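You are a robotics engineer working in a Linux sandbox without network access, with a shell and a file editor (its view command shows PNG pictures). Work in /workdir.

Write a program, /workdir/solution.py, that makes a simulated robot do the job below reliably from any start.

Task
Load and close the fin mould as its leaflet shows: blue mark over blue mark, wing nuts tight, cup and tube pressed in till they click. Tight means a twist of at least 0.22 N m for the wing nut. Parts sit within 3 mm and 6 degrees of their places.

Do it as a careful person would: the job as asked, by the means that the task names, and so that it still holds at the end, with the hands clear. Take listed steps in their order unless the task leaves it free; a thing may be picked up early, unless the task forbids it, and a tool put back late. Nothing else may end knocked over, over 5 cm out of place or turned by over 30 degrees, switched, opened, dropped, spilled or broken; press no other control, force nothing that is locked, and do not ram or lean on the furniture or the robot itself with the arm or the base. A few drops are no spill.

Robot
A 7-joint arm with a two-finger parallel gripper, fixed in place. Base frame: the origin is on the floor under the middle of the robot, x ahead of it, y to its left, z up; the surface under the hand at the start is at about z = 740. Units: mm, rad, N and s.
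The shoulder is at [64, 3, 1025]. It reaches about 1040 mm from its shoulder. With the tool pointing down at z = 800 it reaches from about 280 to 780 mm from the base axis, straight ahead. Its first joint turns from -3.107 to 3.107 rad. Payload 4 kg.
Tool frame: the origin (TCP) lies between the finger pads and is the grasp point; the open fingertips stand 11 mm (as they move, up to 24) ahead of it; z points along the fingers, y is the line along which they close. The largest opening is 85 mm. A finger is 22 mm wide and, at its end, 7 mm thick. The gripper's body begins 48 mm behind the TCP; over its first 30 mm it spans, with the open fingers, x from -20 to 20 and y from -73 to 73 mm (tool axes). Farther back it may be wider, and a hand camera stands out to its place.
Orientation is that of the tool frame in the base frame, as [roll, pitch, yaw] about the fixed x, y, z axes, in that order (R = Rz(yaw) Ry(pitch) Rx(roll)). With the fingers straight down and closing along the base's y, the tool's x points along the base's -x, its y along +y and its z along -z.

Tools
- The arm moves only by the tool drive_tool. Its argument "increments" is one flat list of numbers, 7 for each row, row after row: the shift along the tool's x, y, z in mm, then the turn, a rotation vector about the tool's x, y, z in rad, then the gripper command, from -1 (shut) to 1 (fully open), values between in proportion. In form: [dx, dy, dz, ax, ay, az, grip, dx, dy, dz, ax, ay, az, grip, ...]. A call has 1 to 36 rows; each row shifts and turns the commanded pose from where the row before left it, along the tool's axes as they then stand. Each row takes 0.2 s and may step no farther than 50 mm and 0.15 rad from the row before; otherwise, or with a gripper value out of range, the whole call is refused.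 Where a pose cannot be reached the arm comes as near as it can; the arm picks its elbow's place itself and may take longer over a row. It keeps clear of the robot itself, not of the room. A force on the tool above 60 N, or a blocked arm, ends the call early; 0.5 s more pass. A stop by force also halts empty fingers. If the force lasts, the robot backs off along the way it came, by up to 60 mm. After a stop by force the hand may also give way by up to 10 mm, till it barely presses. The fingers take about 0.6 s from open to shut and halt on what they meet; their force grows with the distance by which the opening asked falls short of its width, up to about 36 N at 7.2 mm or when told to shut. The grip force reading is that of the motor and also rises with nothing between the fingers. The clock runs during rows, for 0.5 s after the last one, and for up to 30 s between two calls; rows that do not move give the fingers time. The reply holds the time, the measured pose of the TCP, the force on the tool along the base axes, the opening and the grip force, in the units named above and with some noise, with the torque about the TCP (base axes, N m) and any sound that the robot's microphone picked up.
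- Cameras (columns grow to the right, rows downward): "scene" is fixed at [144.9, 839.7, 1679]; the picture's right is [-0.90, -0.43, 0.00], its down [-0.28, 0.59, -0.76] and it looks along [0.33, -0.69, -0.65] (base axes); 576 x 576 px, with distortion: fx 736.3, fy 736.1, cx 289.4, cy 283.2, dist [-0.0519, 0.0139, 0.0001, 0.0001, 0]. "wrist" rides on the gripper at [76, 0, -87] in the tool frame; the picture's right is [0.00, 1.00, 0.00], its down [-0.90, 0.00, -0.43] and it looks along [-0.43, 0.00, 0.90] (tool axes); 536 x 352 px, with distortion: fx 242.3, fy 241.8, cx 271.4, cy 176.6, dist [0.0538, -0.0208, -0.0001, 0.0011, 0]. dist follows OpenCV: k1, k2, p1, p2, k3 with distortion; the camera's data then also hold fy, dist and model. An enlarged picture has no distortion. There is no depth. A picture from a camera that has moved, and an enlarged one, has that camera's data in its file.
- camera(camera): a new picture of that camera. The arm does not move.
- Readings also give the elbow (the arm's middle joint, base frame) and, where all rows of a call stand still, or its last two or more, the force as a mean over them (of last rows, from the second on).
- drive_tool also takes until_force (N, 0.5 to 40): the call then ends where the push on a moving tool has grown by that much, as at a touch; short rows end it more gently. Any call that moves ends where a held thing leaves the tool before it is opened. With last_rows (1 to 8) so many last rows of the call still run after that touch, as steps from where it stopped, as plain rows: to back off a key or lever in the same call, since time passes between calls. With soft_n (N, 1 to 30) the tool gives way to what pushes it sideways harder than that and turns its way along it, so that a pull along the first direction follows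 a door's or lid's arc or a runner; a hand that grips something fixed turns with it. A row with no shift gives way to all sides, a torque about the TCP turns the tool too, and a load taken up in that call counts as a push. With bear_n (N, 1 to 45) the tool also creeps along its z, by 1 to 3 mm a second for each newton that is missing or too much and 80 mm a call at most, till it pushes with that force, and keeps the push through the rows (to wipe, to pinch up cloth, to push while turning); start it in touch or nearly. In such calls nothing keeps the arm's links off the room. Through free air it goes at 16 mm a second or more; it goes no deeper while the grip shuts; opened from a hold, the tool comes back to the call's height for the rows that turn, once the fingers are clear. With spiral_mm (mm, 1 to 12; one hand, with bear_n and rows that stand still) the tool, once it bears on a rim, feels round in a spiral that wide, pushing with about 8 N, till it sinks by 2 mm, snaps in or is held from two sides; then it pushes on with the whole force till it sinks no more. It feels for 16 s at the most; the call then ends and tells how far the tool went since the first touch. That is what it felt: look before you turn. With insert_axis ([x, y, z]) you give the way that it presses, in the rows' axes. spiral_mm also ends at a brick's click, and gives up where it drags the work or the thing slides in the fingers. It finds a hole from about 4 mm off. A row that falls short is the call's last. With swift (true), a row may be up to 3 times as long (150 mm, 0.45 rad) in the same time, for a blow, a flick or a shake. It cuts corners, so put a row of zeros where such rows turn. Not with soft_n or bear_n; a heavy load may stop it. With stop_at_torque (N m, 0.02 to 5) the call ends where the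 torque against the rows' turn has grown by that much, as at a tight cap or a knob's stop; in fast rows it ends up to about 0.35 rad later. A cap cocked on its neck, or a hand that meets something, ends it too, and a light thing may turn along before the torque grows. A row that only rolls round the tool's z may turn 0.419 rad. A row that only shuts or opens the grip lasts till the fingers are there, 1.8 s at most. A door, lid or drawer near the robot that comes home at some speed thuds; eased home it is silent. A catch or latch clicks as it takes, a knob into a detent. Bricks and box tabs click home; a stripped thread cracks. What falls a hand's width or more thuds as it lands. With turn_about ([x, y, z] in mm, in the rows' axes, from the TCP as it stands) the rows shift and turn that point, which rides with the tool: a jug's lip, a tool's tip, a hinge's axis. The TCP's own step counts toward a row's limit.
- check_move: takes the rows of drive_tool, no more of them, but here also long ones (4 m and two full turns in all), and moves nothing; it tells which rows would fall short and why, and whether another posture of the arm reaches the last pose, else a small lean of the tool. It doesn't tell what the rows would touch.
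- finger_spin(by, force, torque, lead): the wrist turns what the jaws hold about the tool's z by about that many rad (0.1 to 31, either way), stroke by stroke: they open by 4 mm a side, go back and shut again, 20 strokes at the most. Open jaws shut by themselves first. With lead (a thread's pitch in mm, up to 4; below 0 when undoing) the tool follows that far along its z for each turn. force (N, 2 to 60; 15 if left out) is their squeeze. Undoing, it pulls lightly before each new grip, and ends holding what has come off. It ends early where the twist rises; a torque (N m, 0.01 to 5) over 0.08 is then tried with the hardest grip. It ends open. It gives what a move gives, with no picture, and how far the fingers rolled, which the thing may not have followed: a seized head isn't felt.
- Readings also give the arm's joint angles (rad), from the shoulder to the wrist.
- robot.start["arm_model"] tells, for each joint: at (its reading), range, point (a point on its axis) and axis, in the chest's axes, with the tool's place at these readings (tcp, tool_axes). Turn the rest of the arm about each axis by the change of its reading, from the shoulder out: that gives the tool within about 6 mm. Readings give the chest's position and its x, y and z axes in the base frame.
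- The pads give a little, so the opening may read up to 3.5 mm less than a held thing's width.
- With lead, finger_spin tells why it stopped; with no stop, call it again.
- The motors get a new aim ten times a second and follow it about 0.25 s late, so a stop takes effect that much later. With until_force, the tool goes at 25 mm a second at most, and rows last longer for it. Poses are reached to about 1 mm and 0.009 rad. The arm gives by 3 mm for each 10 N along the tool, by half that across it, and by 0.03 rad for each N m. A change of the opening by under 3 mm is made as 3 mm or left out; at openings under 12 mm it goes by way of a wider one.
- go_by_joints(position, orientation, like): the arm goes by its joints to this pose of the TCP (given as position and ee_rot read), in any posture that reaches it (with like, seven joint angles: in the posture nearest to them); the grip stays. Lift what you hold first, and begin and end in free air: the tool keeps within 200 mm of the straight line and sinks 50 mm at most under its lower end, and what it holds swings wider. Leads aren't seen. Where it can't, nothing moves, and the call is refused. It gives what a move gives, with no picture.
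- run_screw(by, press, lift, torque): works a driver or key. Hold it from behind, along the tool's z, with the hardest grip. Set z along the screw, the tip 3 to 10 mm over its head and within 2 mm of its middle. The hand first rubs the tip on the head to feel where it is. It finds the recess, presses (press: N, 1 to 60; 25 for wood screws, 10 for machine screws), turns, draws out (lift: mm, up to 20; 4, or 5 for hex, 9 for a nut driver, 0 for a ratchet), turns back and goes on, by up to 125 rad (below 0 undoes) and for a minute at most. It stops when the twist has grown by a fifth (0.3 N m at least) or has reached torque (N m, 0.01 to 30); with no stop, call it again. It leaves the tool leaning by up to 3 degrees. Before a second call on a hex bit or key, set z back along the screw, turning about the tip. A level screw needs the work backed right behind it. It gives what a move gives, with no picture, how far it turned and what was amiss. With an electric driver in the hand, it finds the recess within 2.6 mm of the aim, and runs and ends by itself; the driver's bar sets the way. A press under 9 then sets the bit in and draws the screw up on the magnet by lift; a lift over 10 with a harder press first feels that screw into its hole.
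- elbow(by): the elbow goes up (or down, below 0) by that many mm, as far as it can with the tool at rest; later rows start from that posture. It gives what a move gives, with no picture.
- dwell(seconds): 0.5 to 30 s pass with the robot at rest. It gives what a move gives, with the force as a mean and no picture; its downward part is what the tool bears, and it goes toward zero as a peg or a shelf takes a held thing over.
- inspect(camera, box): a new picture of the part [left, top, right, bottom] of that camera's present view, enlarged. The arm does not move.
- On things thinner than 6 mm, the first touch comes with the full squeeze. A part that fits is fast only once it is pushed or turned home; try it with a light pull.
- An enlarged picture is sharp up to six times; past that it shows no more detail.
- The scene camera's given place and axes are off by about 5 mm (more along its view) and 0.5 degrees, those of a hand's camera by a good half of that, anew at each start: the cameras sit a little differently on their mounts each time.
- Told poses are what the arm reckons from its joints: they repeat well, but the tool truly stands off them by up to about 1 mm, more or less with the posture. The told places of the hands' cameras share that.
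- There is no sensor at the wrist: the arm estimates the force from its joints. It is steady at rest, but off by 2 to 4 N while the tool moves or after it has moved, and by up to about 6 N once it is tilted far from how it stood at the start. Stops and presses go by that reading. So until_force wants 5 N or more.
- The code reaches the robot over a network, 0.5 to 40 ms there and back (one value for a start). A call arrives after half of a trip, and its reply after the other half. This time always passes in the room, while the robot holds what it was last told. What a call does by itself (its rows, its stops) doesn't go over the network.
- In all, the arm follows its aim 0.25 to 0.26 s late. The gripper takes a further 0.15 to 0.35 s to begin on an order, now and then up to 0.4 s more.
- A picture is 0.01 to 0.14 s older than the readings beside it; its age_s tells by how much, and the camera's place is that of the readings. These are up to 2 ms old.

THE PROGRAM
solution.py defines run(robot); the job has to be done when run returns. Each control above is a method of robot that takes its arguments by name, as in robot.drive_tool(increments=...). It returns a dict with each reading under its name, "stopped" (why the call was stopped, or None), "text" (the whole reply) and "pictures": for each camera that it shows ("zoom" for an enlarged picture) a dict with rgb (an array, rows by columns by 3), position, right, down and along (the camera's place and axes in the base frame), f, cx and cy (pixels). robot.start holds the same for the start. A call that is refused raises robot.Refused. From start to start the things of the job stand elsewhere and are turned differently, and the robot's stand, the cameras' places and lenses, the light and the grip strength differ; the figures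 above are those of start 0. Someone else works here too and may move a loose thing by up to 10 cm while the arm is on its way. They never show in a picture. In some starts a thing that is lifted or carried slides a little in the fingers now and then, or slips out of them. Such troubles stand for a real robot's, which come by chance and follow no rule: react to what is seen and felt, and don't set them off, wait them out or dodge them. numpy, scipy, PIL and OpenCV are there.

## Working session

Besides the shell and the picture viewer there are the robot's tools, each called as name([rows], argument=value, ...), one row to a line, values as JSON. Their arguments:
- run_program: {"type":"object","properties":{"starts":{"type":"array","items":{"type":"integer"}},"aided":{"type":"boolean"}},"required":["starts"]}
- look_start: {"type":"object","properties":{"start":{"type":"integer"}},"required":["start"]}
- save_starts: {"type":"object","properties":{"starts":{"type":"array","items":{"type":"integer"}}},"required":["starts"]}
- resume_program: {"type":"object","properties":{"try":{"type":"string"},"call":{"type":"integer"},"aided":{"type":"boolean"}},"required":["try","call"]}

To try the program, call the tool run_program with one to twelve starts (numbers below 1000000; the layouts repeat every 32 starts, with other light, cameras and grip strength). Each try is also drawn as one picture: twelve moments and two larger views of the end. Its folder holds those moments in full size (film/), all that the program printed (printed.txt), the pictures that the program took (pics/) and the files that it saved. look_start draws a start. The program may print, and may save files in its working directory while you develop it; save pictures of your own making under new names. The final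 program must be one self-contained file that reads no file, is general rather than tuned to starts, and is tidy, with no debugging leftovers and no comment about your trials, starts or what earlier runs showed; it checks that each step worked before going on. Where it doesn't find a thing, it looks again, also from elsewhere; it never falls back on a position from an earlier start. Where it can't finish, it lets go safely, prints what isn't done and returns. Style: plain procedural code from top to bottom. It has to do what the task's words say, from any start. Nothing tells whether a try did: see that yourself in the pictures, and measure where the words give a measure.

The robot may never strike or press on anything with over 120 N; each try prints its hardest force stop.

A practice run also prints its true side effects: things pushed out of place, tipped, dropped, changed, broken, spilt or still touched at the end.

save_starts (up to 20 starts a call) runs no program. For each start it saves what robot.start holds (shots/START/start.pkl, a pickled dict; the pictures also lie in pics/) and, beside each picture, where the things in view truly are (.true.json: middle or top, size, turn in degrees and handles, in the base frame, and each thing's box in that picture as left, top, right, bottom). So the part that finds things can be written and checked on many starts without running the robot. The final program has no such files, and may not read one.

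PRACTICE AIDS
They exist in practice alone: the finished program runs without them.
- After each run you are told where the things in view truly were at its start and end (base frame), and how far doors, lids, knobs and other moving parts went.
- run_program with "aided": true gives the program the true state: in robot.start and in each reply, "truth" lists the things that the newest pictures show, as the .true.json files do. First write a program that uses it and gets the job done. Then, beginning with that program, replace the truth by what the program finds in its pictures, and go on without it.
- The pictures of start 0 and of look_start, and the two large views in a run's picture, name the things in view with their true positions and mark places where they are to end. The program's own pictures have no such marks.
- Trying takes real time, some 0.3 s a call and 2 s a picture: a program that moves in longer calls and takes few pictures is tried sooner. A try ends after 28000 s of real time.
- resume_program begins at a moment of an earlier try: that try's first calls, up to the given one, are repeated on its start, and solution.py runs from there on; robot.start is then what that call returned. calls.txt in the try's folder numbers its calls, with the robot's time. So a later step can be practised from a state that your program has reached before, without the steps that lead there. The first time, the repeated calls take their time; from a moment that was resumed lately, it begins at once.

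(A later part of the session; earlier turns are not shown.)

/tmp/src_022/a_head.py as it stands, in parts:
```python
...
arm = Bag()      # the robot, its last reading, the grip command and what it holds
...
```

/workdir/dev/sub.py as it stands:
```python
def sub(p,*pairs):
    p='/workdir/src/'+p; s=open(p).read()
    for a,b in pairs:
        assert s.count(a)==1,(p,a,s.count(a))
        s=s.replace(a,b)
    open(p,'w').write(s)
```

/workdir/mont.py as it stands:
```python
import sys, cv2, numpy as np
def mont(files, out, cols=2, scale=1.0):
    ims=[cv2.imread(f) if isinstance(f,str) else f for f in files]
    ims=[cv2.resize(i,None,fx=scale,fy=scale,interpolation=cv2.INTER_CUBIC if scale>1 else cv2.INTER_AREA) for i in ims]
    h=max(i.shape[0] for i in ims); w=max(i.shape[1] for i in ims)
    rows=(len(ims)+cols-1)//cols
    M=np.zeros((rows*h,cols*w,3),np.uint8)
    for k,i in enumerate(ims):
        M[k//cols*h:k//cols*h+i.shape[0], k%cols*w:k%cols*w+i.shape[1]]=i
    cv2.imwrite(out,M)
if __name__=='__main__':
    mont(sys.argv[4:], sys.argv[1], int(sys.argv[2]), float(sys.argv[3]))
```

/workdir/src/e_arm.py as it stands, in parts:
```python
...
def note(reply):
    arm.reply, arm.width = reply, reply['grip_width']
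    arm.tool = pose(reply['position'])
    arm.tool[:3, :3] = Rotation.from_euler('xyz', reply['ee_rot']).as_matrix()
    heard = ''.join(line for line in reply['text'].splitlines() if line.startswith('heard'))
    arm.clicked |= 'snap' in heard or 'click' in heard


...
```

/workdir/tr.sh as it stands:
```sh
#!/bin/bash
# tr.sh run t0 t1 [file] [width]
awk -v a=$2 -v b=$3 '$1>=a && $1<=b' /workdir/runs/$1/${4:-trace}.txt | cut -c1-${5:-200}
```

```bash
cd /workdir && cat > /tmp/ed.py <<'EOF'
exec(open('/workdir/dev/sub.py').read())
sub('e_arm.py',
('''    arm.clicked |= 'snap' in heard or 'click' in heard
''','''    arm.clicked = (arm.clicked or 'snap' in heard or 'click' in heard) and 'pop' not in heard
'''))
EOF
python3 /tmp/ed.py; grep -h "heard" runs/02*/trace.txt | sed 's/.*heard/heard/; s/\[.*//' | sort | uniq -c; ./build.sh dev/trace.py dev/collect.py
```

```text
      1 heard: pop 
     59 heard: snap 
      2 heard: snap | stops so far: 1 
      1 heard: snap | stops so far: 1, the hardest at 60 N 
      4 heard: thud 
      1 heard: thud | stopped in row 5: the held thing left the tool; the commanded pose is now the measured one 
1755 solution.py
```

run_program(starts=[12,14,0,1,2,9,16,17,18,19,44,46])

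```text
start 12: the program ran to its end; ended at 796 s after 549 calls; force stops 0; side effects: none; picture: runs/026_start12/film.png
truly, at the start (base frame, mm): fin mould middle [526.0, 65.0, 770.0], turned -93.0 degrees; steel dowel middle [382.0, 170.0, 758.0], turned 139.0 degrees; steel dowel middle [393.0, 109.0, 758.0], turned 32.0 degrees; brass bush middle [406.0, -72.0, 749.0], turned -163.0 degrees; brass bush middle [623.0, -125.0, 749.0], turned -44.0 degrees; green fin core middle [530.0, -219.0, 749.0], turned 38.0 degrees; mould top middle [660.0, 289.0, 764.0], turned -2.0 degrees; wing nut middle [650.0, 75.0, 751.0], turned -97.0 degrees; wing nut middle [566.0, -109.0, 751.0], turned 124.0 degrees; red pouring cup middle [738.0, -41.0, 755.0], turned -143.0 degrees; white vent tube middle [715.0, -172.0, 775.0], turned -78.0 degrees; drilled block middle [711.0, -154.0, 749.0], turned -78.0 degrees; fin mould leaflet middle [902.0, -57.0, 873.0], turned -83.0 degrees; black cleat middle [585.0, -380.0, 748.0], turned 5.0 degrees; zinc anode middle [465.0, -380.0, 748.0], turned -10.0 degrees
truly, at the end (base frame, mm): fin mould middle [526.0, 65.0, 770.0], turned -93.0 degrees; steel dowel middle [557.0, -27.0, 776.0], turned 31.0 degrees; steel dowel middle [566.0, 153.0, 776.0], turned -44.0 degrees; mould top middle [526.0, 65.0, 798.0], turned -93.0 degrees; wing nut middle [522.0, 159.0, 803.0], turned 104.0 degrees; wing nut middle [513.0, -29.0, 803.0], turned -98.0 degrees; red pouring cup middle [520.0, 115.0, 804.0], turned -5.0 degrees; white vent tube middle [536.0, 12.0, 809.0], turned -102.0 degrees; drilled block middle [711.0, -154.0, 749.0], turned -78.0 degrees; fin mould leaflet middle [902.0, -57.0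, 873.0], turned -83.0 degrees
truly, parts that move: brown mailer left inner wall turns from 90 (shut) to 0 (open) degrees: 0 at the start, 0 to 0 on the way, 0 at the end; brown mailer left wall top turns from 90 (shut) to 0 (open) degrees: 0 at the start, 0 to 0 on the way, 0 at the end; brown mailer left outer wall turns from 90 (shut) to 0 (open) degrees: -0 at the start, -0 to -0 on the way, -0 at the end
796 The mould is loaded and closed.

start 14: the program ran to its end; ended at 856 s after 593 calls; force stops 0; side effects: none; picture: runs/026_start14/film.png
truly, at the start (base frame, mm): fin mould middle [534.0, 74.0, 770.0], turned -108.0 degrees; steel dowel middle [403.0, -298.0, 758.0], turned 23.0 degrees; steel dowel middle [559.0, -114.0, 758.0], turned 121.0 degrees; brass bush middle [345.0, -136.0, 749.0], turned 95.0 degrees; brass bush middle [459.0, -305.0, 749.0], turned -129.0 degrees; green fin core middle [339.0, -39.0, 749.0], turned 102.0 degrees; mould top middle [477.0, 358.0, 764.0], turned 52.0 degrees; wing nut middle [496.0, -209.0, 751.0], turned 1.0 degrees; wing nut middle [459.0, -101.0, 751.0], turned -153.0 degrees; red pouring cup middle [579.0, -294.0, 759.0], turned -32.0 degrees; white vent tube middle [605.0, -198.0, 775.0], turned -90.0 degrees; drilled block middle [605.0, -180.0, 749.0], turned -90.0 degrees; zinc anode middle [415.0, -380.0, 748.0], turned -10.0 degrees; black cleat middle [535.0, -380.0, 748.0], turned 5.0 degrees; fin mould leaflet middle [804.0, 54.0, 873.0], turned -77.0 degrees
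truly, at the end (base frame, mm): fin mould middle [532.0, 74.0, 770.0], turned -108.0 degrees; steel dowel middle [539.0, -22.0, 776.0], turned 62.0 degrees; steel dowel middle [593.0, 149.0, 776.0], turned 151.0 degrees; brass bush middle [533.0, 124.0, 774.0], turned -75.0 degrees; mould top middle [531.0, 74.0, 798.0], turned -108.0 degrees; wing nut middle [496.0, -13.0, 803.0], turned 73.0 degrees; wing nut middle [553.0, 166.0, 803.0], turned -71.0 degrees; red pouring cup middle [539.0, 124.0, 804.0], turned -23.0 degrees; white vent tube middle [528.0, 21.0, 809.0], turned -2.0 degrees; drilled block middle [605.0, -180.0, 749.0], turned -90.0 degrees; fin mould leaflet middle [804.0, 54.0, 873.0], turned -77.0 degrees
truly, parts that move: brown mailer left inner wall turns from 90 (shut) to 0 (open) degrees: 0 at the start, 0 to 0 on the way, 0 at the end; brown mailer left wall top turns from 90 (shut) to 0 (open) degrees: 0 at the start, 0 to 0 on the way, 0 at the end; brown mailer left back ear turns from 90 (shut) to 0 (open) degrees: 0 at the start, 0 to 0 on the way, 0 at the end
856 The mould is loaded and closed.

start 0: the program ran to its end; ended at 828 s after 567 calls; force stops 0; side effects: none; picture: runs/026_start0/film.png
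truly, at the start (base frame, mm): fin mould middle [557.0, 45.0, 770.0], turned -9.0 degrees; steel dowel middle [747.0, 23.0, 758.0], turned -100.0 degrees; steel dowel middle [532.0, -172.0, 758.0], turned 136.0 degrees; brass bush middle [731.0, -106.0, 749.0], turned 168.0 degrees; brass bush middle [785.0, -183.0, 749.0], turned -48.0 degrees; green fin core middle [494.0, -294.0, 749.0], turned 116.0 degrees; mould top middle [606.0, 224.0, 764.0], turned 6.0 degrees; wing nut middle [792.0, -377.0, 751.0], turned 68.0 degrees; wing nut middle [627.0, -280.0, 751.0], turned 11.0 degrees; red pouring cup middle [636.0, -188.0, 755.0], turned 77.0 degrees; white vent tube middle [705.0, -298.0, 775.0], turned -90.0 degrees
truly, at the end (base frame, mm): fin mould middle [557.0, 45.0, 770.0], turned -9.0 degrees; steel dowel middle [651.0, 65.0, 776.0], turned -111.0 degrees; steel dowel middle [474.0, 94.0, 776.0], turned 175.0 degrees; mould top middle [557.0, 44.0, 798.0], turned -9.0 degrees; wing nut middle [648.0, 22.0, 803.0], turned -123.0 degrees; wing nut middle [462.0, 52.0, 803.0], turned 97.0 degrees; red pouring cup middle [506.0, 44.0, 804.0], turned -82.0 degrees; white vent tube middle [610.0, 48.0, 809.0], turned -65.0 degrees; fin mould leaflet middle [956.0, -87.0, 873.0], turned -95.0 degrees; drilled block middle [705.0, -280.0, 749.0], turned -90.0 degrees
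truly, parts that move: brown mailer left inner wall turns from 90 (shut) to 0 (open) degrees: 0 at the start, 0 to 0 on the way, 0 at the end; brown mailer left wall top turns from 90 (shut) to 0 (open) degrees: 0 at the start, 0 to 0 on the way, 0 at the end; brown mailer left outer wall turns from 90 (shut) to 0 (open) degrees: -0 at the start, -0 to -0 on the way, -0 at the end
828 The mould is loaded and closed.

start 1: the program ran to its end; ended at 956 s after 697 calls; force stops 0; side effects: none; picture: runs/026_start1/film.png
truly, at the start (base frame, mm): fin mould middle [640.0, 109.0, 770.0], turned 161.0 degrees; steel dowel middle [509.0, -38.0, 758.0], turned -146.0 degrees; steel dowel middle [428.0, 28.0, 758.0], turned -132.0 degrees; brass bush middle [434.0, -22.0, 749.0], turned -84.0 degrees; brass bush middle [460.0, 22.0, 749.0], turned 2.0 degrees; green fin core middle [427.0, -190.0, 749.0], turned -147.0 degrees; mould top middle [617.0, 407.0, 764.0], turned -123.0 degrees; wing nut middle [562.0, -167.0, 751.0], turned -154.0 degrees; wing nut middle [586.0, -85.0, 751.0], turned -89.0 degrees; red pouring cup middle [654.0, -306.0, 755.0], turned 0.0 degrees; white vent tube middle [708.0, -177.0, 775.0], turned -117.0 degrees
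truly, at the end (base frame, mm): fin mould middle [641.0, 109.0, 770.0], turned 161.0 degrees; steel dowel middle [714.0, 45.0, 776.0], turned -130.0 degrees; steel dowel middle [544.0, 104.0, 776.0], turned -155.0 degrees; mould top middle [641.0, 108.0, 798.0], turned 161.0 degrees; wing nut middle [554.0, 147.0, 803.0], turned -77.0 degrees; wing nut middle [732.0, 86.0, 803.0], turned 64.0 degrees; red pouring cup middle [691.0, 100.0, 804.0], turned 60.0 degrees; white vent tube middle [587.0, 113.0, 809.0], turned -105.0 degrees; fin mould leaflet middle [926.0, 58.0, 873.0], turned -97.0 degrees; drilled block middle [716.0, -161.0, 749.0], turned -117.0 degrees
truly, parts that move: brown mailer left inner wall turns from 90 (shut) to 0 (open) degrees: 0 at the start, 0 to 0 on the way, 0 at the end; brown mailer left wall top turns from 90 (shut) to 0 (open) degrees: 0 at the start, 0 to 0 on the way, 0 at the end; brown mailer left outer wall turns from 90 (shut) to 0 (open) degrees: -0 at the start, -0 to -0 on the way, -0 at the end; brown mailer left front ear turns from 90 (shut) to 0 (open) degrees: -0 at the start, -0 to -0 on the way, -0 at the end
310 At the top: the top does not go home
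956 The mould is loaded and closed.

start 2: the program ran to its end; ended at 970 s after 685 calls; force stops 0; side effects: none; picture: runs/026_start2/film.png
truly, at the start (base frame, mm): fin mould middle [571.0, 60.0, 770.0], turned -180.0 degrees; steel dowel middle [761.0, -273.0, 758.0], turned 166.0 degrees; steel dowel middle [728.0, -41.0, 758.0], turned 112.0 degrees; brass bush middle [543.0, -222.0, 749.0], turned -87.0 degrees; brass bush middle [744.0, 25.0, 749.0], turned -168.0 degrees; green fin core middle [494.0, -119.0, 749.0], turned 148.0 degrees; mould top middle [586.0, 351.0, 764.0], turned -75.0 degrees; wing nut middle [639.0, -157.0, 751.0], turned -109.0 degrees; wing nut middle [493.0, -233.0, 751.0], turned -49.0 degrees; red pouring cup middle [758.0, -228.0, 755.0], turned 100.0 degrees; white vent tube middle [704.0, -192.0, 775.0], turned -91.0 degrees
truly, at the end (base frame, mm): fin mould middle [571.0, 61.0, 770.0], turned -180.0 degrees; steel dowel middle [661.0, 25.0, 776.0], turned 165.0 degrees; steel dowel middle [481.0, 24.0, 776.0], turned 138.0 degrees; mould top middle [571.0, 61.0, 798.0], turned -180.0 degrees; wing nut middle [665.0, 69.0, 803.0], turned -89.0 degrees; wing nut middle [477.0, 68.0, 803.0], turned 97.0 degrees; red pouring cup middle [621.0, 69.0, 804.0], turned -47.0 degrees; white vent tube middle [519.0, 48.0, 809.0], turned -74.0 degrees; drilled block middle [704.0, -173.0, 749.0], turned -91.0 degrees
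truly, parts that move: brown mailer left inner wall turns from 90 (shut) to 0 (open) degrees: 0 at the start, 0 to 0 on the way, 0 at the end; brown mailer left wall top turns from 90 (shut) to 0 (open) degrees: 0 at the start, 0 to 0 on the way, 0 at the end; brown mailer left outer wall turns from 90 (shut) to 0 (open) degrees: -0 at the start, -0 to -0 on the way, -0 at the end; brown mailer left front ear turns from 90 (shut) to 0 (open) degrees: -0 at the start, -0 to -0 on the way, -0 at the end; brown mailer left lid wing turns from 90 (shut) to 0 (open) degrees: 0 at the start, 0 to 0 on the way, 0 at the end; brown mailer left back ear turns from 90 (shut) to 0 (open) degrees: 0 at the start, 0 to 0 on the way, 0 at the end
91 At the dowel: the dowel is not where it was
165 At the dowel: no dowel is to be seen
970 The mould is loaded and closed.

start 9: the program ran to its end; ended at 849 s after 590 calls; force stops 0; side effects: none; picture: runs/026_start9/film.png
truly, at the start (base frame, mm): fin mould middle [607.0, 53.0, 770.0], turned -177.0 degrees; steel dowel middle [460.0, -263.0, 758.0], turned -45.0 degrees; steel dowel middle [503.0, -204.0, 758.0], turned 157.0 degrees; brass bush middle [444.0, -137.0, 749.0], turned 144.0 degrees; brass bush middle [568.0, -121.0, 749.0], turned -90.0 degrees; green fin core middle [407.0, -369.0, 749.0], turned 121.0 degrees; mould top middle [448.0, 249.0, 764.0], turned 22.0 degrees; wing nut middle [512.0, -349.0, 751.0], turned -82.0 degrees; wing nut middle [584.0, -199.0, 751.0], turned 72.0 degrees; red pouring cup middle [720.0, -144.0, 755.0], turned -97.0 degrees; white vent tube middle [611.0, -361.0, 775.0], turned -72.0 degrees; drilled block middle [605.0, -344.0, 749.0], turned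 -72.0 degrees
truly, at the end (base frame, mm): fin mould middle [606.0, 54.0, 770.0], turned -177.0 degrees; steel dowel middle [518.0, 13.0, 776.0], turned -9.0 degrees; mould top middle [606.0, 54.0, 798.0], turned -177.0 degrees; wing nut middle [512.0, 57.0, 803.0], turned 99.0 degrees; wing nut middle [699.0, 66.0, 803.0], turned -84.0 degrees; red pouring cup middle [655.0, 65.0, 804.0], turned 146.0 degrees; white vent tube middle [555.0, 38.0, 809.0], turned -33.0 degrees; fin mould leaflet middle [911.0, 3.0, 873.0], turned -94.0 degrees
truly, parts that move: brown mailer left inner wall turns from 90 (shut) to 0 (open) degrees: 0 at the start, 0 to 0 on the way, 0 at the end; brown mailer left lid wing turns from 90 (shut) to 0 (open) degrees: 0 at the start, 0 to 0 on the way, 0 at the end
849 The mould is loaded and closed.

start 16: the program ran to its end; ended at 887 s after 619 calls; force stops 0; side effects: none; picture: runs/026_start16/film.png
truly, at the start (base frame, mm): fin mould middle [623.0, 107.0, 770.0], turned -165.0 degrees; steel dowel middle [455.0, -32.0, 758.0], turned 117.0 degrees; steel dowel middle [550.0, -254.0, 758.0], turned -82.0 degrees; brass bush middle [439.0, 81.0, 749.0], turned 171.0 degrees; brass bush middle [710.0, -28.0, 749.0], turned 32.0 degrees; green fin core middle [401.0, -143.0, 749.0], turned -83.0 degrees; mould top middle [448.0, 375.0, 764.0], turned 108.0 degrees; wing nut middle [745.0, -133.0, 751.0], turned 54.0 degrees; wing nut middle [534.0, -152.0, 751.0], turned -84.0 degrees; red pouring cup middle [507.0, -228.0, 755.0], turned -174.0 degrees; white vent tube middle [645.0, -139.0, 775.0], turned -86.0 degrees; drilled block middle [644.0, -122.0, 749.0], turned -86.0 degrees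; zinc anode middle [465.0, -330.0, 748.0], turned -10.0 degrees
truly, at the end (base frame, mm): fin mould middle [623.0, 107.0, 770.0], turned -165.0 degrees; steel dowel middle [720.0, 96.0, 776.0], turned 81.0 degrees; steel dowel middle [546.0, 49.0, 776.0], turned -64.0 degrees; mould top middle [624.0, 108.0, 798.0], turned -165.0 degrees; wing nut middle [712.0, 139.0, 803.0], turned 90.0 degrees; wing nut middle [530.0, 91.0, 803.0], turned 93.0 degrees; red pouring cup middle [670.0, 128.0, 804.0], turned 153.0 degrees; white vent tube middle [577.0, 82.0, 809.0], turned -75.0 degrees; drilled block middle [644.0, -121.0, 749.0], turned -86.0 degrees; fin mould leaflet middle [916.0, 77.0, 873.0], turned -86.0 degrees
truly, parts that move: brown mailer left inner wall turns from 90 (shut) to 0 (open) degrees: 0 at the start, 0 to 0 on the way, 0 at the end; brown mailer left wall top turns from 90 (shut) to 0 (open) degrees: 0 at the start, 0 to 0 on the way, 0 at the end; brown mailer left back ear turns from 90 (shut) to 0 (open) degrees: 0 at the start, 0 to 0 on the way, 0 at the end; brown mailer left outer wall turns from 90 (shut) to 0 (open) degrees: -0 at the start, -0 to -0 on the way, -0 at the end
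209 At the core: the core slipped out of the fingers
887 The mould is loaded and closed.

start 17: the program ran to its end; ended at 1032 s after 702 calls; force stops 0; side effects: none; picture: runs/026_start17/film.png
truly, at the start (base frame, mm): fin mould middle [658.0, 129.0, 770.0], turned -176.0 degrees; steel dowel middle [789.0, -276.0, 758.0], turned -34.0 degrees; steel dowel middle [669.0, -20.0, 758.0], turned 13.0 degrees; brass bush middle [428.0, 98.0, 749.0], turned 108.0 degrees; brass bush middle [646.0, -283.0, 749.0], turned -101.0 degrees; green fin core middle [526.0, -182.0, 749.0], turned 44.0 degrees; mould top middle [678.0, 348.0, 764.0], turned -161.0 degrees; wing nut middle [521.0, -7.0, 751.0], turned 116.0 degrees; wing nut middle [564.0, -80.0, 751.0], turned -149.0 degrees; red pouring cup middle [803.0, -97.0, 755.0], turned 107.0 degrees; white vent tube middle [731.0, -182.0, 775.0], turned -94.0 degrees
truly, at the end (base frame, mm): fin mould middle [658.0, 129.0, 770.0], turned -176.0 degrees; steel dowel middle [571.0, 87.0, 776.0], turned 61.0 degrees; steel dowel middle [750.0, 100.0, 776.0], turned 38.0 degrees; mould top middle [658.0, 130.0, 798.0], turned -176.0 degrees; wing nut middle [751.0, 144.0, 803.0], turned -105.0 degrees; wing nut middle [564.0, 131.0, 803.0], turned -81.0 degrees; red pouring cup middle [708.0, 141.0, 804.0], turned 128.0 degrees; white vent tube middle [608.0, 113.0, 809.0], turned -75.0 degrees; drilled block middle [732.0, -164.0, 749.0], turned -94.0 degrees; fin mould leaflet middle [981.0, 34.0, 873.0], turned -90.0 degrees
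truly, parts that move: brown mailer left inner wall turns from 90 (shut) to 0 (open) degrees: 0 at the start, 0 to 0 on the way, 0 at the end; brown mailer left wall top turns from 90 (shut) to 0 (open) degrees: 0 at the start, 0 to 0 on the way, 0 at the end; brown mailer left outer wall turns from 90 (shut) to 0 (open) degrees: -0 at the start, -0 to -0 on the way, -0 at the end; brown mailer left front ear turns from 90 (shut) to 0 (open) degrees: -0 at the start, -0 to -0 on the way, -0 at the end; brown mailer left back ear turns from 90 (shut) to 0 (open) degrees: 0 at the start, 0 to 0 on the way, 0 at the end; brown mailer left lid wing turns from 90 (shut) to 0 (open) degrees: 0 at the start, 0 to 0 on the way, 0 at the end
94 At the dowel: the dowel is not where it was
178 At the dowel: no dowel is to be seen
1032 The mould is loaded and closed.

start 18: the program ran to its end; ended at 958 s after 700 calls; force stops 0; side effects: none; picture: runs/026_start18/film.png
truly, at the start (base frame, mm): fin mould middle [680.0, 15.0, 770.0], turned -30.0 degrees; steel dowel middle [642.0, -207.0, 758.0], turned -1.0 degrees; steel dowel middle [404.0, -180.0, 758.0], turned -161.0 degrees; brass bush middle [517.0, -166.0, 749.0], turned -170.0 degrees; brass bush middle [637.0, -354.0, 749.0], turned 152.0 degrees; green fin core middle [495.0, -319.0, 749.0], turned -6.0 degrees; mould top middle [564.0, 352.0, 764.0], turned 27.0 degrees; wing nut middle [525.0, -231.0, 751.0], turned -169.0 degrees; wing nut middle [820.0, -166.0, 751.0], turned -82.0 degrees; red pouring cup middle [745.0, -164.0, 755.0], turned 180.0 degrees; white vent tube middle [705.0, -248.0, 775.0], turned -90.0 degrees; drilled block middle [705.0, -230.0, 749.0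], turned -90.0 degrees
truly, at the end (base frame, mm): fin mould middle [680.0, 14.0, 770.0], turned -31.0 degrees; steel dowel middle [621.0, 91.0, 776.0], turned 17.0 degrees; steel dowel middle [776.0, -1.0, 776.0], turned 100.0 degrees; mould top middle [681.0, 14.0, 798.0], turned -31.0 degrees; wing nut middle [595.0, 55.0, 803.0], turned -89.0 degrees; wing nut middle [757.0, -40.0, 803.0], turned -105.0 degrees; red pouring cup middle [634.0, 32.0, 804.0], turned 43.0 degrees; white vent tube middle [732.0, -2.0, 809.0], turned -32.0 degrees; fin mould leaflet middle [968.0, -76.0, 873.0], turned -90.0 degrees; drilled block middle [705.0, -230.0, 749.0], turned -90.0 degrees
truly, parts that move: brown mailer left inner wall turns from 90 (shut) to 0 (open) degrees: 0 at the start, 0 to 0 on the way, 0 at the end; brown mailer left wall top turns from 90 (shut) to 0 (open) degrees: 0 at the start, 0 to 0 on the way, 0 at the end; brown mailer left outer wall turns from 90 (shut) to 0 (open) degrees: -0 at the start, -0 to -0 on the way, -0 at the end
509 At the nut: the nut has turned in the fingers
958 The mould is loaded and closed.

start 19: the program ran to its end; ended at 878 s after 595 calls; force stops 0; side effects: none; picture: runs/026_start19/film.png
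truly, at the start (base frame, mm): fin mould middle [436.0, 122.0, 770.0], turned 75.0 degrees; steel dowel middle [646.0, -240.0, 758.0], turned -40.0 degrees; steel dowel middle [306.0, -328.0, 758.0], turned 110.0 degrees; brass bush middle [444.0, -96.0, 749.0], turned 13.0 degrees; brass bush middle [364.0, -313.0, 749.0], turned 157.0 degrees; green fin core middle [423.0, -220.0, 749.0], turned -158.0 degrees; mould top middle [656.0, 45.0, 764.0], turned 85.0 degrees; wing nut middle [659.0, -378.0, 751.0], turned 81.0 degrees; wing nut middle [489.0, -397.0, 751.0], turned 45.0 degrees; red pouring cup middle [539.0, -191.0, 755.0], turned 51.0 degrees; white vent tube middle [605.0, -298.0, 775.0], turned -90.0 degrees; drilled block middle [605.0, -280.0, 749.0], turned -90.0 degrees; zinc anode middle [415.0, -480.0, 748.0], turned -10.0 degrees
truly, at the end (base frame, mm): fin mould middle [435.0, 123.0, 770.0], turned 75.0 degrees; steel dowel middle [424.0, 219.0, 776.0], turned 19.0 degrees; mould top middle [436.0, 123.0, 798.0], turned 75.0 degrees; wing nut middle [467.0, 212.0, 803.0], turned -73.0 degrees; wing nut middle [419.0, 30.0, 803.0], turned 88.0 degrees; red pouring cup middle [431.0, 72.0, 804.0], turned 127.0 degrees; white vent tube middle [437.0, 176.0, 809.0], turned 2.0 degrees
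truly, parts that move: brown mailer left inner wall turns from 90 (shut) to 0 (open) degrees: 0 at the start, 0 to 0 on the way, 0 at the end; brown mailer left wall top turns from 90 (shut) to 0 (open) degrees: 0 at the start, 0 to 0 on the way, 0 at the end; brown mailer left lid wing turns from 90 (shut) to 0 (open) degrees: 0 at the start, 0 to 0 on the way, 0 at the end
878 The mould is loaded and closed.

start 44: the program ran to its end; ended at 1044 s after 703 calls; force stops 0; side effects: none; picture: runs/026_start44/film.png
truly, at the start (base frame, mm): fin mould middle [526.0, 65.0, 770.0], turned -93.0 degrees; steel dowel middle [382.0, 170.0, 758.0], turned 139.0 degrees; steel dowel middle [393.0, 109.0, 758.0], turned 32.0 degrees; brass bush middle [406.0, -72.0, 749.0], turned -163.0 degrees; brass bush middle [623.0, -125.0, 749.0], turned -44.0 degrees; green fin core middle [530.0, -219.0, 749.0], turned 38.0 degrees; mould top middle [660.0, 289.0, 764.0], turned -2.0 degrees; wing nut middle [650.0, 75.0, 751.0], turned -97.0 degrees; wing nut middle [566.0, -109.0, 751.0], turned 124.0 degrees; red pouring cup middle [738.0, -41.0, 755.0], turned -143.0 degrees; white vent tube middle [715.0, -172.0, 775.0], turned -78.0 degrees; zinc anode middle [465.0, -380.0, 748.0], turned -10.0 degrees; black cleat middle [585.0, -380.0, 748.0], turned 5.0 degrees; drilled block middle [711.0, -154.0, 749.0], turned -78.0 degrees
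truly, at the end (base frame, mm): fin mould middle [526.0, 65.0, 770.0], turned -93.0 degrees; steel dowel middle [558.0, -27.0, 776.0], turned 31.0 degrees; steel dowel middle [567.0, 153.0, 776.0], turned -59.0 degrees; green fin core middle [526.0, 64.0, 774.0], turned -93.0 degrees; mould top middle [527.0, 65.0, 798.0], turned -93.0 degrees; wing nut middle [523.0, 159.0, 803.0], turned 99.0 degrees; wing nut middle [514.0, -29.0, 803.0], turned -87.0 degrees; red pouring cup middle [521.0, 115.0, 804.0], turned -3.0 degrees; white vent tube middle [538.0, 13.0, 809.0], turned 21.0 degrees; drilled block middle [711.0, -154.0, 749.0], turned -78.0 degrees; fin mould leaflet middle [902.0, -57.0, 873.0], turned -83.0 degrees; zinc anode middle [465.0, -380.0, 748.0], turned -10.0 degrees
truly, parts that move: brown mailer left inner wall turns from 90 (shut) to 0 (open) degrees: 0 at the start, 0 to 0 on the way, 0 at the end; brown mailer left wall top turns from 90 (shut) to 0 (open) degrees: 0 at the start, 0 to 0 on the way, 0 at the end; brown mailer left outer wall turns from 90 (shut) to 0 (open) degrees: -0 at the start, -0 to -0 on the way, -0 at the end
758 At the tube: the tube is not in its seat
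884 At the tube: the tube is not in its seat
1044 The mould is loaded and closed.

start 46: the program ran to its end; ended at 814 s after 563 calls; force stops 0; side effects: none; picture: runs/026_start46/film.png
truly, at the start (base frame, mm): fin mould middle [534.0, 74.0, 770.0], turned -108.0 degrees; steel dowel middle [403.0, -298.0, 758.0], turned 23.0 degrees; steel dowel middle [559.0, -114.0, 758.0], turned 121.0 degrees; brass bush middle [345.0, -136.0, 749.0], turned 95.0 degrees; brass bush middle [459.0, -305.0, 749.0], turned -129.0 degrees; green fin core middle [339.0, -39.0, 749.0], turned 102.0 degrees; mould top middle [477.0, 358.0, 764.0], turned 52.0 degrees; wing nut middle [496.0, -209.0, 751.0], turned 1.0 degrees; wing nut middle [459.0, -101.0, 751.0], turned -153.0 degrees; red pouring cup middle [579.0, -294.0, 759.0], turned -32.0 degrees; white vent tube middle [605.0, -198.0, 775.0], turned -90.0 degrees; drilled block middle [605.0, -180.0, 749.0], turned -90.0 degrees; zinc anode middle [415.0, -380.0, 748.0], turned -10.0 degrees; black cleat middle [535.0, -380.0, 748.0], turned 5.0 degrees
truly, at the end (base frame, mm): fin mould middle [534.0, 74.0, 770.0], turned -108.0 degrees; steel dowel middle [540.0, -22.0, 776.0], turned 79.0 degrees; green fin core middle [532.0, 73.0, 774.0], turned -108.0 degrees; mould top middle [534.0, 75.0, 798.0], turned -109.0 degrees; wing nut middle [497.0, -12.0, 803.0], turned 87.0 degrees; wing nut middle [556.0, 166.0, 803.0], turned -81.0 degrees; red pouring cup middle [542.0, 124.0, 804.0], turned -12.0 degrees; white vent tube middle [530.0, 21.0, 809.0], turned -19.0 degrees; drilled block middle [606.0, -177.0, 749.0], turned -90.0 degrees; fin mould leaflet middle [804.0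, 54.0, 873.0], turned -77.0 degrees
truly, parts that move: brown mailer left inner wall turns from 90 (shut) to 0 (open) degrees: 0 at the start, 0 to 0 on the way, 0 at the end; brown mailer left wall top turns from 90 (shut) to 0 (open) degrees: 0 at the start, 0 to 0 on the way, 0 at the end; brown mailer left back ear turns from 90 (shut) to 0 (open) degrees: 0 at the start, 0 to 0 on the way, 0 at the end
196 At the core: the core is not where it was
814 The mould is loaded and closed.
```

```bash
cd /workdir; ./tr.sh 026_start1 225 420 trace 215 | grep -v unwind
```

```text
 229.8   measure_load() -> None [ 2.03 -0.12 48.96] z[-0. -0. -1.] x[-1. -0.  0.] w18.1 q0.86 n174 #36
 231.2 take(top[616.9,407.8,740.0 h-123 t0.0],way(c0.16 w18 o32 pick[615.8,406.1,788.5 h57 t0.0] place[638.4,110.0,822.5 h-19 t0.0]),..) -> None [616.2,406.0,819.1 h57 t0.2] F[-1.5, -1.6, -8.0] Tz-0.13 w18.1 q[-0.3 
 234.6 fit_mould(..) -> True [640.5,109.4,740.0 h161 t0.0] q0.80 n153 #37
 237.2   measure_load() -> None [ 1.88 -0.11 48.98] z[-0. -0. -1.] x[-1. -0.  0.] w18.1 q0.81 n173 #38
 242.3 aim(top,0,0) -> None 
 245.0   lower(30.32,6) -> False [638.7,110.0,823.1 h-19 t0.4] F[-1.5, 0.3, -5.6] Tz0.04 w18.1 q[-0.1  1.  -0.6]
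 245.0 sink(top) -> True left 0.1
 251.4   fit_mould(..,..) -> True [640.3,109.5,740.0 h161 t0.0] q0.80 n289 #39
 251.4 find_in_seat(top) -> [641.1,109.2,775.4 h161 t1.8] dz 1.4 proud 3.4 q0.84 n386 #40
 262.0   lower(15.04,14,2) -> False [641.1,110.7,845.7 h-30 t0.1] F[-5.4, -0.8, 13.0] Tz0.0 w0.0 q[-0.1  1.1 -0.7]
 263.3 press(top,[641.1,109.2,775.4 h161 t1.8],14) -> None [641.9,110.6,865.3 h-30 t0.2] F[-1.5, -2.3, -1.6] Tz-0.1 w0.0 q[-0.1  1.1 -0.7]
 266.6   fit_mould(..,..) -> True [640.3,109.7,740.0 h161 t0.0] q0.80 n288 #41
 266.6 find_in_seat(top) -> [640.9,109.4,775.5 h161 t1.6] dz 1.5 proud 3.4 q0.83 n389 #42
 277.1   lower(16.63,14,2) -> False [641.4,110.6,846.1 h-30 t0.1] F[-6.2, -2.6, 11.5] Tz-0.05 w0.0 q[-0.1  1.1 -0.8]
 278.4 press(top,[640.9,109.4,775.5 h161 t1.6],14) -> None [641.6,111.5,864.9 h-30 t0.2] F[-2.0, -2.2, -0.8] Tz-0.07 w0.0 q[-0.1  1.1 -0.8]
 282.2   fit_mould(..,..) -> True [640.3,109.5,740.0 h161 t0.0] q0.80 n288 #43
 282.2 find_in_seat(top) -> [640.8,109.3,775.2 h161 t1.6] dz 1.2 proud 2.7 q0.84 n388 #44
 293.6   lower(15.03,14,2) -> False [641.0,110.5,845.9 h-30 t0.1] F[-5.1, -1.4, 10.9] Tz-0.05 w0.0 q[-0.1  1.1 -0.8]
 295.0 press(top,[640.8,109.3,775.2 h161 t1.6],14) -> None [641.9,110.7,865.6 h-30 t0.2] F[-1.9, -0.6, -2.1] Tz-0.11 w0.0 q[-0.1  1.1 -0.8]
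 298.1   fit_mould(..,..) -> True [640.1,109.6,740.0 h161 t0.0] q0.81 n287 #45
 298.1 find_in_seat(top) -> [640.7,109.4,775.3 h161 t1.7] dz 1.3 proud 3.1 q0.84 n392 #46
 305.6   lower(15.24,14,2) -> False [641.5,110.5,846.1 h-30 t0.2] F[-7.0, -1.0, 11.0] Tz-0.08 w0.0 q[-0.1  1.1 -0.7]
 306.9 press(top,[640.7,109.4,775.3 h161 t1.7],14) -> None [641.4,111.2,864.5 h-30 t0.2] F[-2.7, -0.7, -0.1] Tz-0.09 w0.0 q[-0.1  1.1 -0.7]
 310.0   fit_mould(..,..) -> True [640.3,109.7,740.0 h161 t0.0] q0.80 n290 #47
 310.0 find_in_seat(top) -> [640.8,109.4,775.3 h161 t1.6] dz 1.3 proud 2.9 q0.84 n387 #48
 310.0 >> At the top: the top does not go home
 343.1   fit_mould(..) -> True [640.3,109.5,740.0 h161 t0.0] q0.00 n0 #49
 343.1 survey() -> None cup[653.2,-285.8,756.5 h16 t89.2] tube[708.5,-176.7,750.0 h-15 t0.0] block[717.7,-159.4,740.0 h-117 t0.0] nut[586.1,-84.0,740.0 h-90 t0.0] nut[562.7,-166.4,740.0 h26 t0.0] top[639.8,109.4,775
 350.2 recheck(top[639.8,109.4,775.3 h161 t1.6],..,6,3) -> None q0.81 n401 #50
 350.2 plan_move(top[640.5,109.5,774.2 h161 t0.5],..,False,0) -> way(c0.12 w18 o32 pick[638.8,110.5,822.8 h-19 t0.5] place[638.4,110.2,822.5 h-19 t0.0]) 
 352.7   recheck(top[640.5,109.5,774.2 h161 t0.5],..,1.50) -> None q0.81 n249 #51
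 361.0   measure_load() -> None [ 1.62 -0.23 49.36] z[ 0.   -0.01 -1.  ] x[-1.  0. -0.] w18.1 q0.83 n174 #52
 362.4 take(top[640.5,109.5,774.2 h161 t0.5],way(c0.12 w18 o32 pick[638.8,110.5,822.8 h-19 t0.5] place[638.4,110.2,822.5 h-19 t0.0]),..) -> None [638.8,110.2,852.8 h-19 t0.3] F[-1.0, -2.0, -6.8] Tz-0.1 w18.1 q[ 0.4 
 365.4 fit_mould(..) -> True [640.1,109.2,740.0 h161 t0.0] q0.81 n188 #53
 367.9   measure_load() -> None [ 1.45 -0.22 49.38] z[ 0. -0. -1.] x[-1.  0. -0.] w18.1 q0.82 n176 #54
 372.8 aim(top,0,0) -> None 
 375.3   lower(29.93,6) -> False [638.3,109.5,823.8 h-19 t0.2] F[-1.1, -0.2, -3.7] Tz-0.03 w18.1 q[ 0.3  1.  -0.3]
 375.3 sink(top) -> True left 0.4
 381.6   fit_mould(..,..) -> True [640.4,109.4,740.0 h161 t0.0] q0.75 n295 #55
 381.6 find_in_seat(top) -> [641.3,108.7,775.3 h161 t0.8] dz 1.3 proud 2.4 q0.75 n425 #56
 392.1   lower(15.32,14,2) -> False [641.7,108.6,845.8 h-0 t0.1] F[-6.7, -1.2, 9.9] Tz0.05 w0.0 q[ 0.3  1.1 -0. ]
 393.4 press(top,[641.3,108.7,775.3 h161 t0.8],14) -> None [640.6,108.1,865.7 h-0 t0.4] F[0.2, -1.6, -2.5] Tz-0.03 w0.0 q[ 0.3  1.1 -0. ]
 396.8   fit_mould(..,..) -> True [640.9,109.3,740.0 h161 t0.0] q0.74 n299 #57
 396.8 find_in_seat(top) -> [640.7,108.9,774.9 h161 t0.7] dz 0.9 proud 1.9 q0.76 n429 #58
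 396.8 >> The top is in place.
 396.8 plan_move(nut[586.1,-84.0,740.0 h-90 t0.0],..,True,0) -> way(c1.52 w15 o29 pick[586.1,-84.0,769.1 h-90 t0.0] place[732.2,85.9,821.1 h116 t0.0]) 
 403.1   recheck(nut[586.1,-84.0,740.0 h-90 t0.0],..,6) -> None q0.67 n152 #59
 412.0   measure_load() -> None [ 0.33  0.03 28.6 ] z[ 0. -0. -1.] x[ 1. -0.  0.] w15.1 q0.67 n108 #60
 413.2 take(nut[586.1,-84.0,740.0 h-90 t0.0],way(c1.52 w15 o29 pick[586.1,-84.0,769.1 h-90 t0.0] place[732.2,85.9,821.1 h116 t0.0]),..) -> None [585.1,-83.1,791.8 h-89 t0.2] F[0.0, -2.1, -3.0] Tz-0.06 w15.1 q[ 0.6  
```

```bash
cd /workdir && python3 mont.py v/a.png 3 1.0 runs/026_start1/o04[018]* runs/026_start1/o05[068]*; grep -h "find_in_seat(top)" runs/02[4-6]*/trace.txt | sed 's/.*t\([0-9.]*\)\] dz/tilt \1 dz/' | awk '{print $2,$4,$6,$7}' | tr '\n' ';'; echo; grep -h calibrate runs/026*/trace.txt | cut -c1-120
```

```text
find_in_seat(top) None n449 #31;find_in_seat(top) None n376 #36;find_in_seat(top) None n396 #41;find_in_seat(top) None n434 #28;0.2 0.6 0.9 q0.81;find_in_seat(top) None n431 #19;0.9 0.5 1.8 q0.81;find_in_seat(top) None n396 #19;0.3 1.3 1.6 q0.79;find_in_seat(top) None n413 #19;0.3 0.9 1.5 q0.84;find_in_seat(top) None n404 #19;0.8 1.1 2.4 q0.85;0.5 0.9 1.7 q0.83;0.8 0.8 2.1 q0.84;0.8 0.7 1.6 q0.84;0.4 0.4 0.9 q0.82;0.4 0.7 1.3 q0.81;0.2 0.4 0.8 q0.81;0.1 0.2 0.3 q0.81;0.8 0.9 1.8 q0.84;0.6 1.0 1.9 q0.84;0.5 1.4 1.9 q0.79;0.2 1.0 1.4 q0.84;0.3 0.1 0.6 q0.78;0.3 0.6 1.1 q0.78;0.9 1.2 2.1 q0.83;0.3 1.2 1.9 q0.82;0.7 1.0 2.3 q0.78;0.4 0.2 0.8 q0.79;1.8 1.4 3.4 q0.84;1.6 1.5 3.4 q0.83;1.6 1.2 2.7 q0.84;1.7 1.3 3.1 q0.84;1.6 1.3 2.9 q0.84;0.8 1.3 2.4 q0.75;0.7 0.9 1.9 q0.76;0.7 1.2 2.1 q0.83;0.1 0.6 0.9 q0.83;0.2 0.3 0.7 q0.80;0.1 0.2 0.3 q0.81;0.8 0.7 1.7 q0.84;0.5 0.7 1.6 q0.78;0.8 0.7 1.8 q0.84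;0.5 0.7 1.2 q0.79;1.1 0.7 2.0 q0.84;0.3 0.6 1.2 q0.81;0.2 0.3 0.7 q0.80;
  44.6   calibrate(..) -> None [-0.48 -1.28  3.34] [-0.02  0.03  0.43] 0.9986
  38.9   calibrate(..) -> None [-1.25  1.82  1.63] [-0.07  0.03  0.12] 0.9975
  52.6   calibrate(..) -> None [ 0.09 -3.15 -5.7 ] [0.3  0.18 0.  ] 0.9989
  56.2   calibrate(..) -> None [-2.51  1.87 -4.25] [-0.21  0.34 -0.05] 1.0006
  44.7   calibrate(..) -> None [-0.07 -3.44  0.49] [ 0.02 -0.43  0.24] 0.9979
  40.9   calibrate(..) -> None [-2.17  2.59  2.06] [-0.22  0.01 -0.31] 0.9988
  52.8   calibrate(..) -> None [ 1.21  2.2  -0.84] [-0.22 -0.22 -0.45] 0.9960
  53.4   calibrate(..) -> None [-1.82  0.36  2.47] [-0.21 -0.05  0.12] 0.9976
  42.1   calibrate(..) -> None [-0.15  1.34 -2.58] [-0.08 -0.19  0.27] 1.0008
  54.1   calibrate(..) -> None [-0.33  2.44  3.17] [-0.24 -0.21  0.18] 1.0000
  53.5   calibrate(..) -> None [ 0.19 -3.21  2.4 ] [-0.06  0.38  0.08] 0.9981
  43.7   calibrate(..) -> None [ 4.3  -0.34 -2.26] [-0.21 -0.24 -0.09] 0.9974
```

View /workdir/v/a.png

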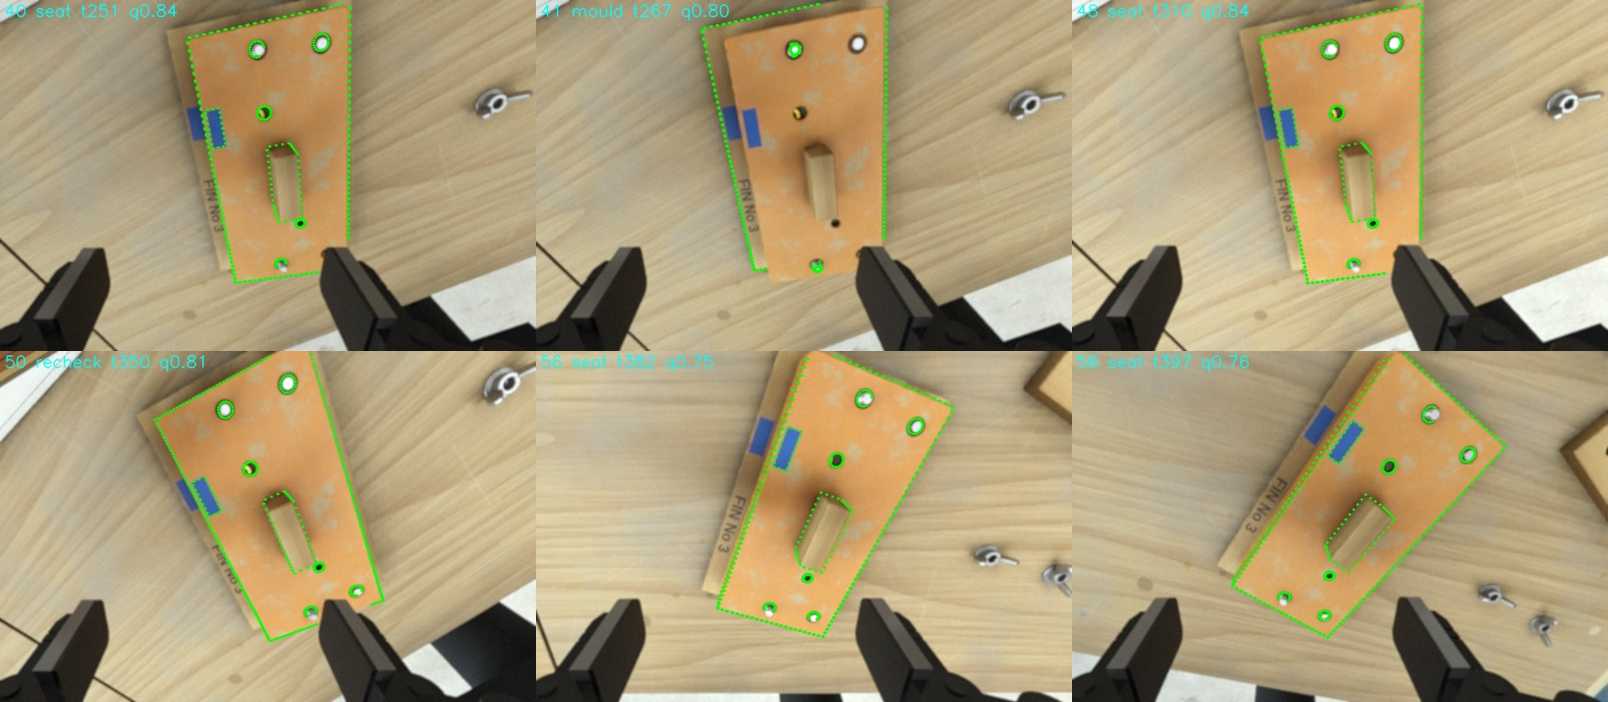

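```bash
cd /workdir && ./tr.sh 026_start2 80 235 trace 420 | grep -v "unwind\|fit_mould"; echo; ./tr.sh 026_start17 85 260 trace 420 | grep -v "unwind\|fit_mould" | head -14
```

```text
  81.4   lower(20.20,6) -> False [658.5,29.7,804.5 h-60 t15.1] F[-0.4, -0.7, 1.9] Tz0.02 w10.1 q[ 0.3  0.8 -1.2]
  81.4 sink(dowel) -> True left 0.1
  86.8 find_in_seat(dowel) -> [661.3,25.0,758.2 h-180 t0.6] dz 0.2 proud 0.3 q0.68 n44 #6
  86.8 >> The dowel is in place.
  86.8 plan_move(dowel[714.4,-344.3,740.0 h-20 t0.0],..,False,0) -> way(c0.52 w10 o24 pick[712.5,-343.0,786.5 h-35 t7.5] place[481.5,25.9,804.5 h-105 t7.5]) 
  91.1     recheck FAILED q0.16 n57 #7
  91.1 >> At the dowel: the dowel is not where it was
 146.8     recheck FAILED q0.21 n67 #9
 150.1     recheck FAILED q0.09 n65 #10
 153.2     recheck FAILED q0.11 n68 #11
 156.3     recheck FAILED q0.05 n69 #12
 160.4     recheck FAILED q0.23 n67 #13
 160.4 survey() -> None top[586.2,351.3,740.0 h-76 t0.0] core[534.0,-143.9,740.0 h148 t0.0] cup[737.0,-232.2,756.3 h-15 t88.0] tube[703.6,-191.4,750.0 h-17 t0.0] block[703.9,-171.7,740.0 h-90 t0.0] nut[493.0,-232.8,740.0 h131 t0.0] nut[638.8,-156.8,740.0 h-109 t0.0] bush[542.8,-222.2,739.6 h87 t0.0] bush[743.6,24.4,739.6 h-12 t0.0] leaflet [830.6,-125.5,740.0 h-9 t0.0]
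 165.3 find_in_seat(dowel) -> None q0.23 n57 #15
 165.3 >> At the dowel: no dowel is to be seen
 205.3   recheck(dowel[727.2,-41.3,740.0 h-51 t0.0],..,6,3) -> None q0.61 n65 #17
 205.3 survey() -> None top[586.7,351.4,740.0 h-75 t0.0] core[534.4,-144.0,740.0 h148 t0.0] cup[737.3,-231.5,756.5 h-65 t89.6] tube[704.2,-191.6,750.0 h-17 t0.0] block[704.7,-171.6,740.0 h-90 t0.0] nut[493.1,-232.9,740.0 h131 t0.0] nut[639.3,-157.1,740.0 h-109 t0.0] bush[543.4,-222.9,739.6 h87 t0.0] bush[744.2,23.9,739.6 h-11 t0.0] dowel[727.5,-41.4,740.3 h-52 t0.0] leaflet [837.9,-101.0,740.0 h-7 t0.0]
 208.9 find_in_seat(dowel) -> None q0.19 n51 #19
 213.6 recheck(dowel[727.5,-41.4,740.3 h-52 t0.0],..,6,3) -> None q0.61 n65 #20
 213.6 plan_move(dowel[727.5,-41.3,740.7 h-52 t0.0],..,False,4) -> way(c0.92 w10 o24 pick[727.5,-41.3,782.3 h23 t0.0] place[445.0,310.0,781.6 h75 t0.0]) VIA

  88.0 find_in_seat(dowel) -> [750.6,99.9,758.7 h-176 t0.5] dz 0.7 proud 0.7 q0.68 n44 #6
  88.0 >> The dowel is in place.
  88.0 plan_move(dowel[716.1,-344.2,740.0 h-15 t0.0],..,False,0) -> way(c0.43 w10 o24 pick[714.1,-343.0,786.5 h-30 t7.5] place[570.0,84.9,804.5 h64 t7.5]) 
  93.5     recheck FAILED q0.18 n57 #7
  93.5 >> At the dowel: the dowel is not where it was
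 155.8     recheck FAILED q0.09 n68 #9
 162.0     recheck FAILED q0.07 n67 #10
 165.4     recheck FAILED q0.09 n68 #11
 169.3     recheck FAILED q0.16 n65 #12
 173.4     recheck FAILED q0.07 n68 #13
 173.4 survey() -> None top[677.1,348.9,740.0 h-161 t0.0] core[491.7,-214.9,740.0 h44 t0.0] cup[785.5,-102.6,754.7 h-168 t88.4] tube[731.5,-181.2,750.0 h-13 t0.0] block[733.1,-161.4,740.0 h-94 t0.0] nut[564.5,-79.1,740.0 h31 t0.0] nut[521.5,-6.5,740.0 h116 t0.0] bush[647.1,-282.4,739.6 h-15 t0.0] bush[426.9,99.0,739.6 h94 t0.0] leaflet [888.0,0.0,740.0 h0 t0.0]
 178.5 find_in_seat(dowel) -> None q0.21 n56 #15
 178.5 >> At the dowel: no dowel is to be seen
 223.8     recheck FAILED q0.19 n54 #17
```

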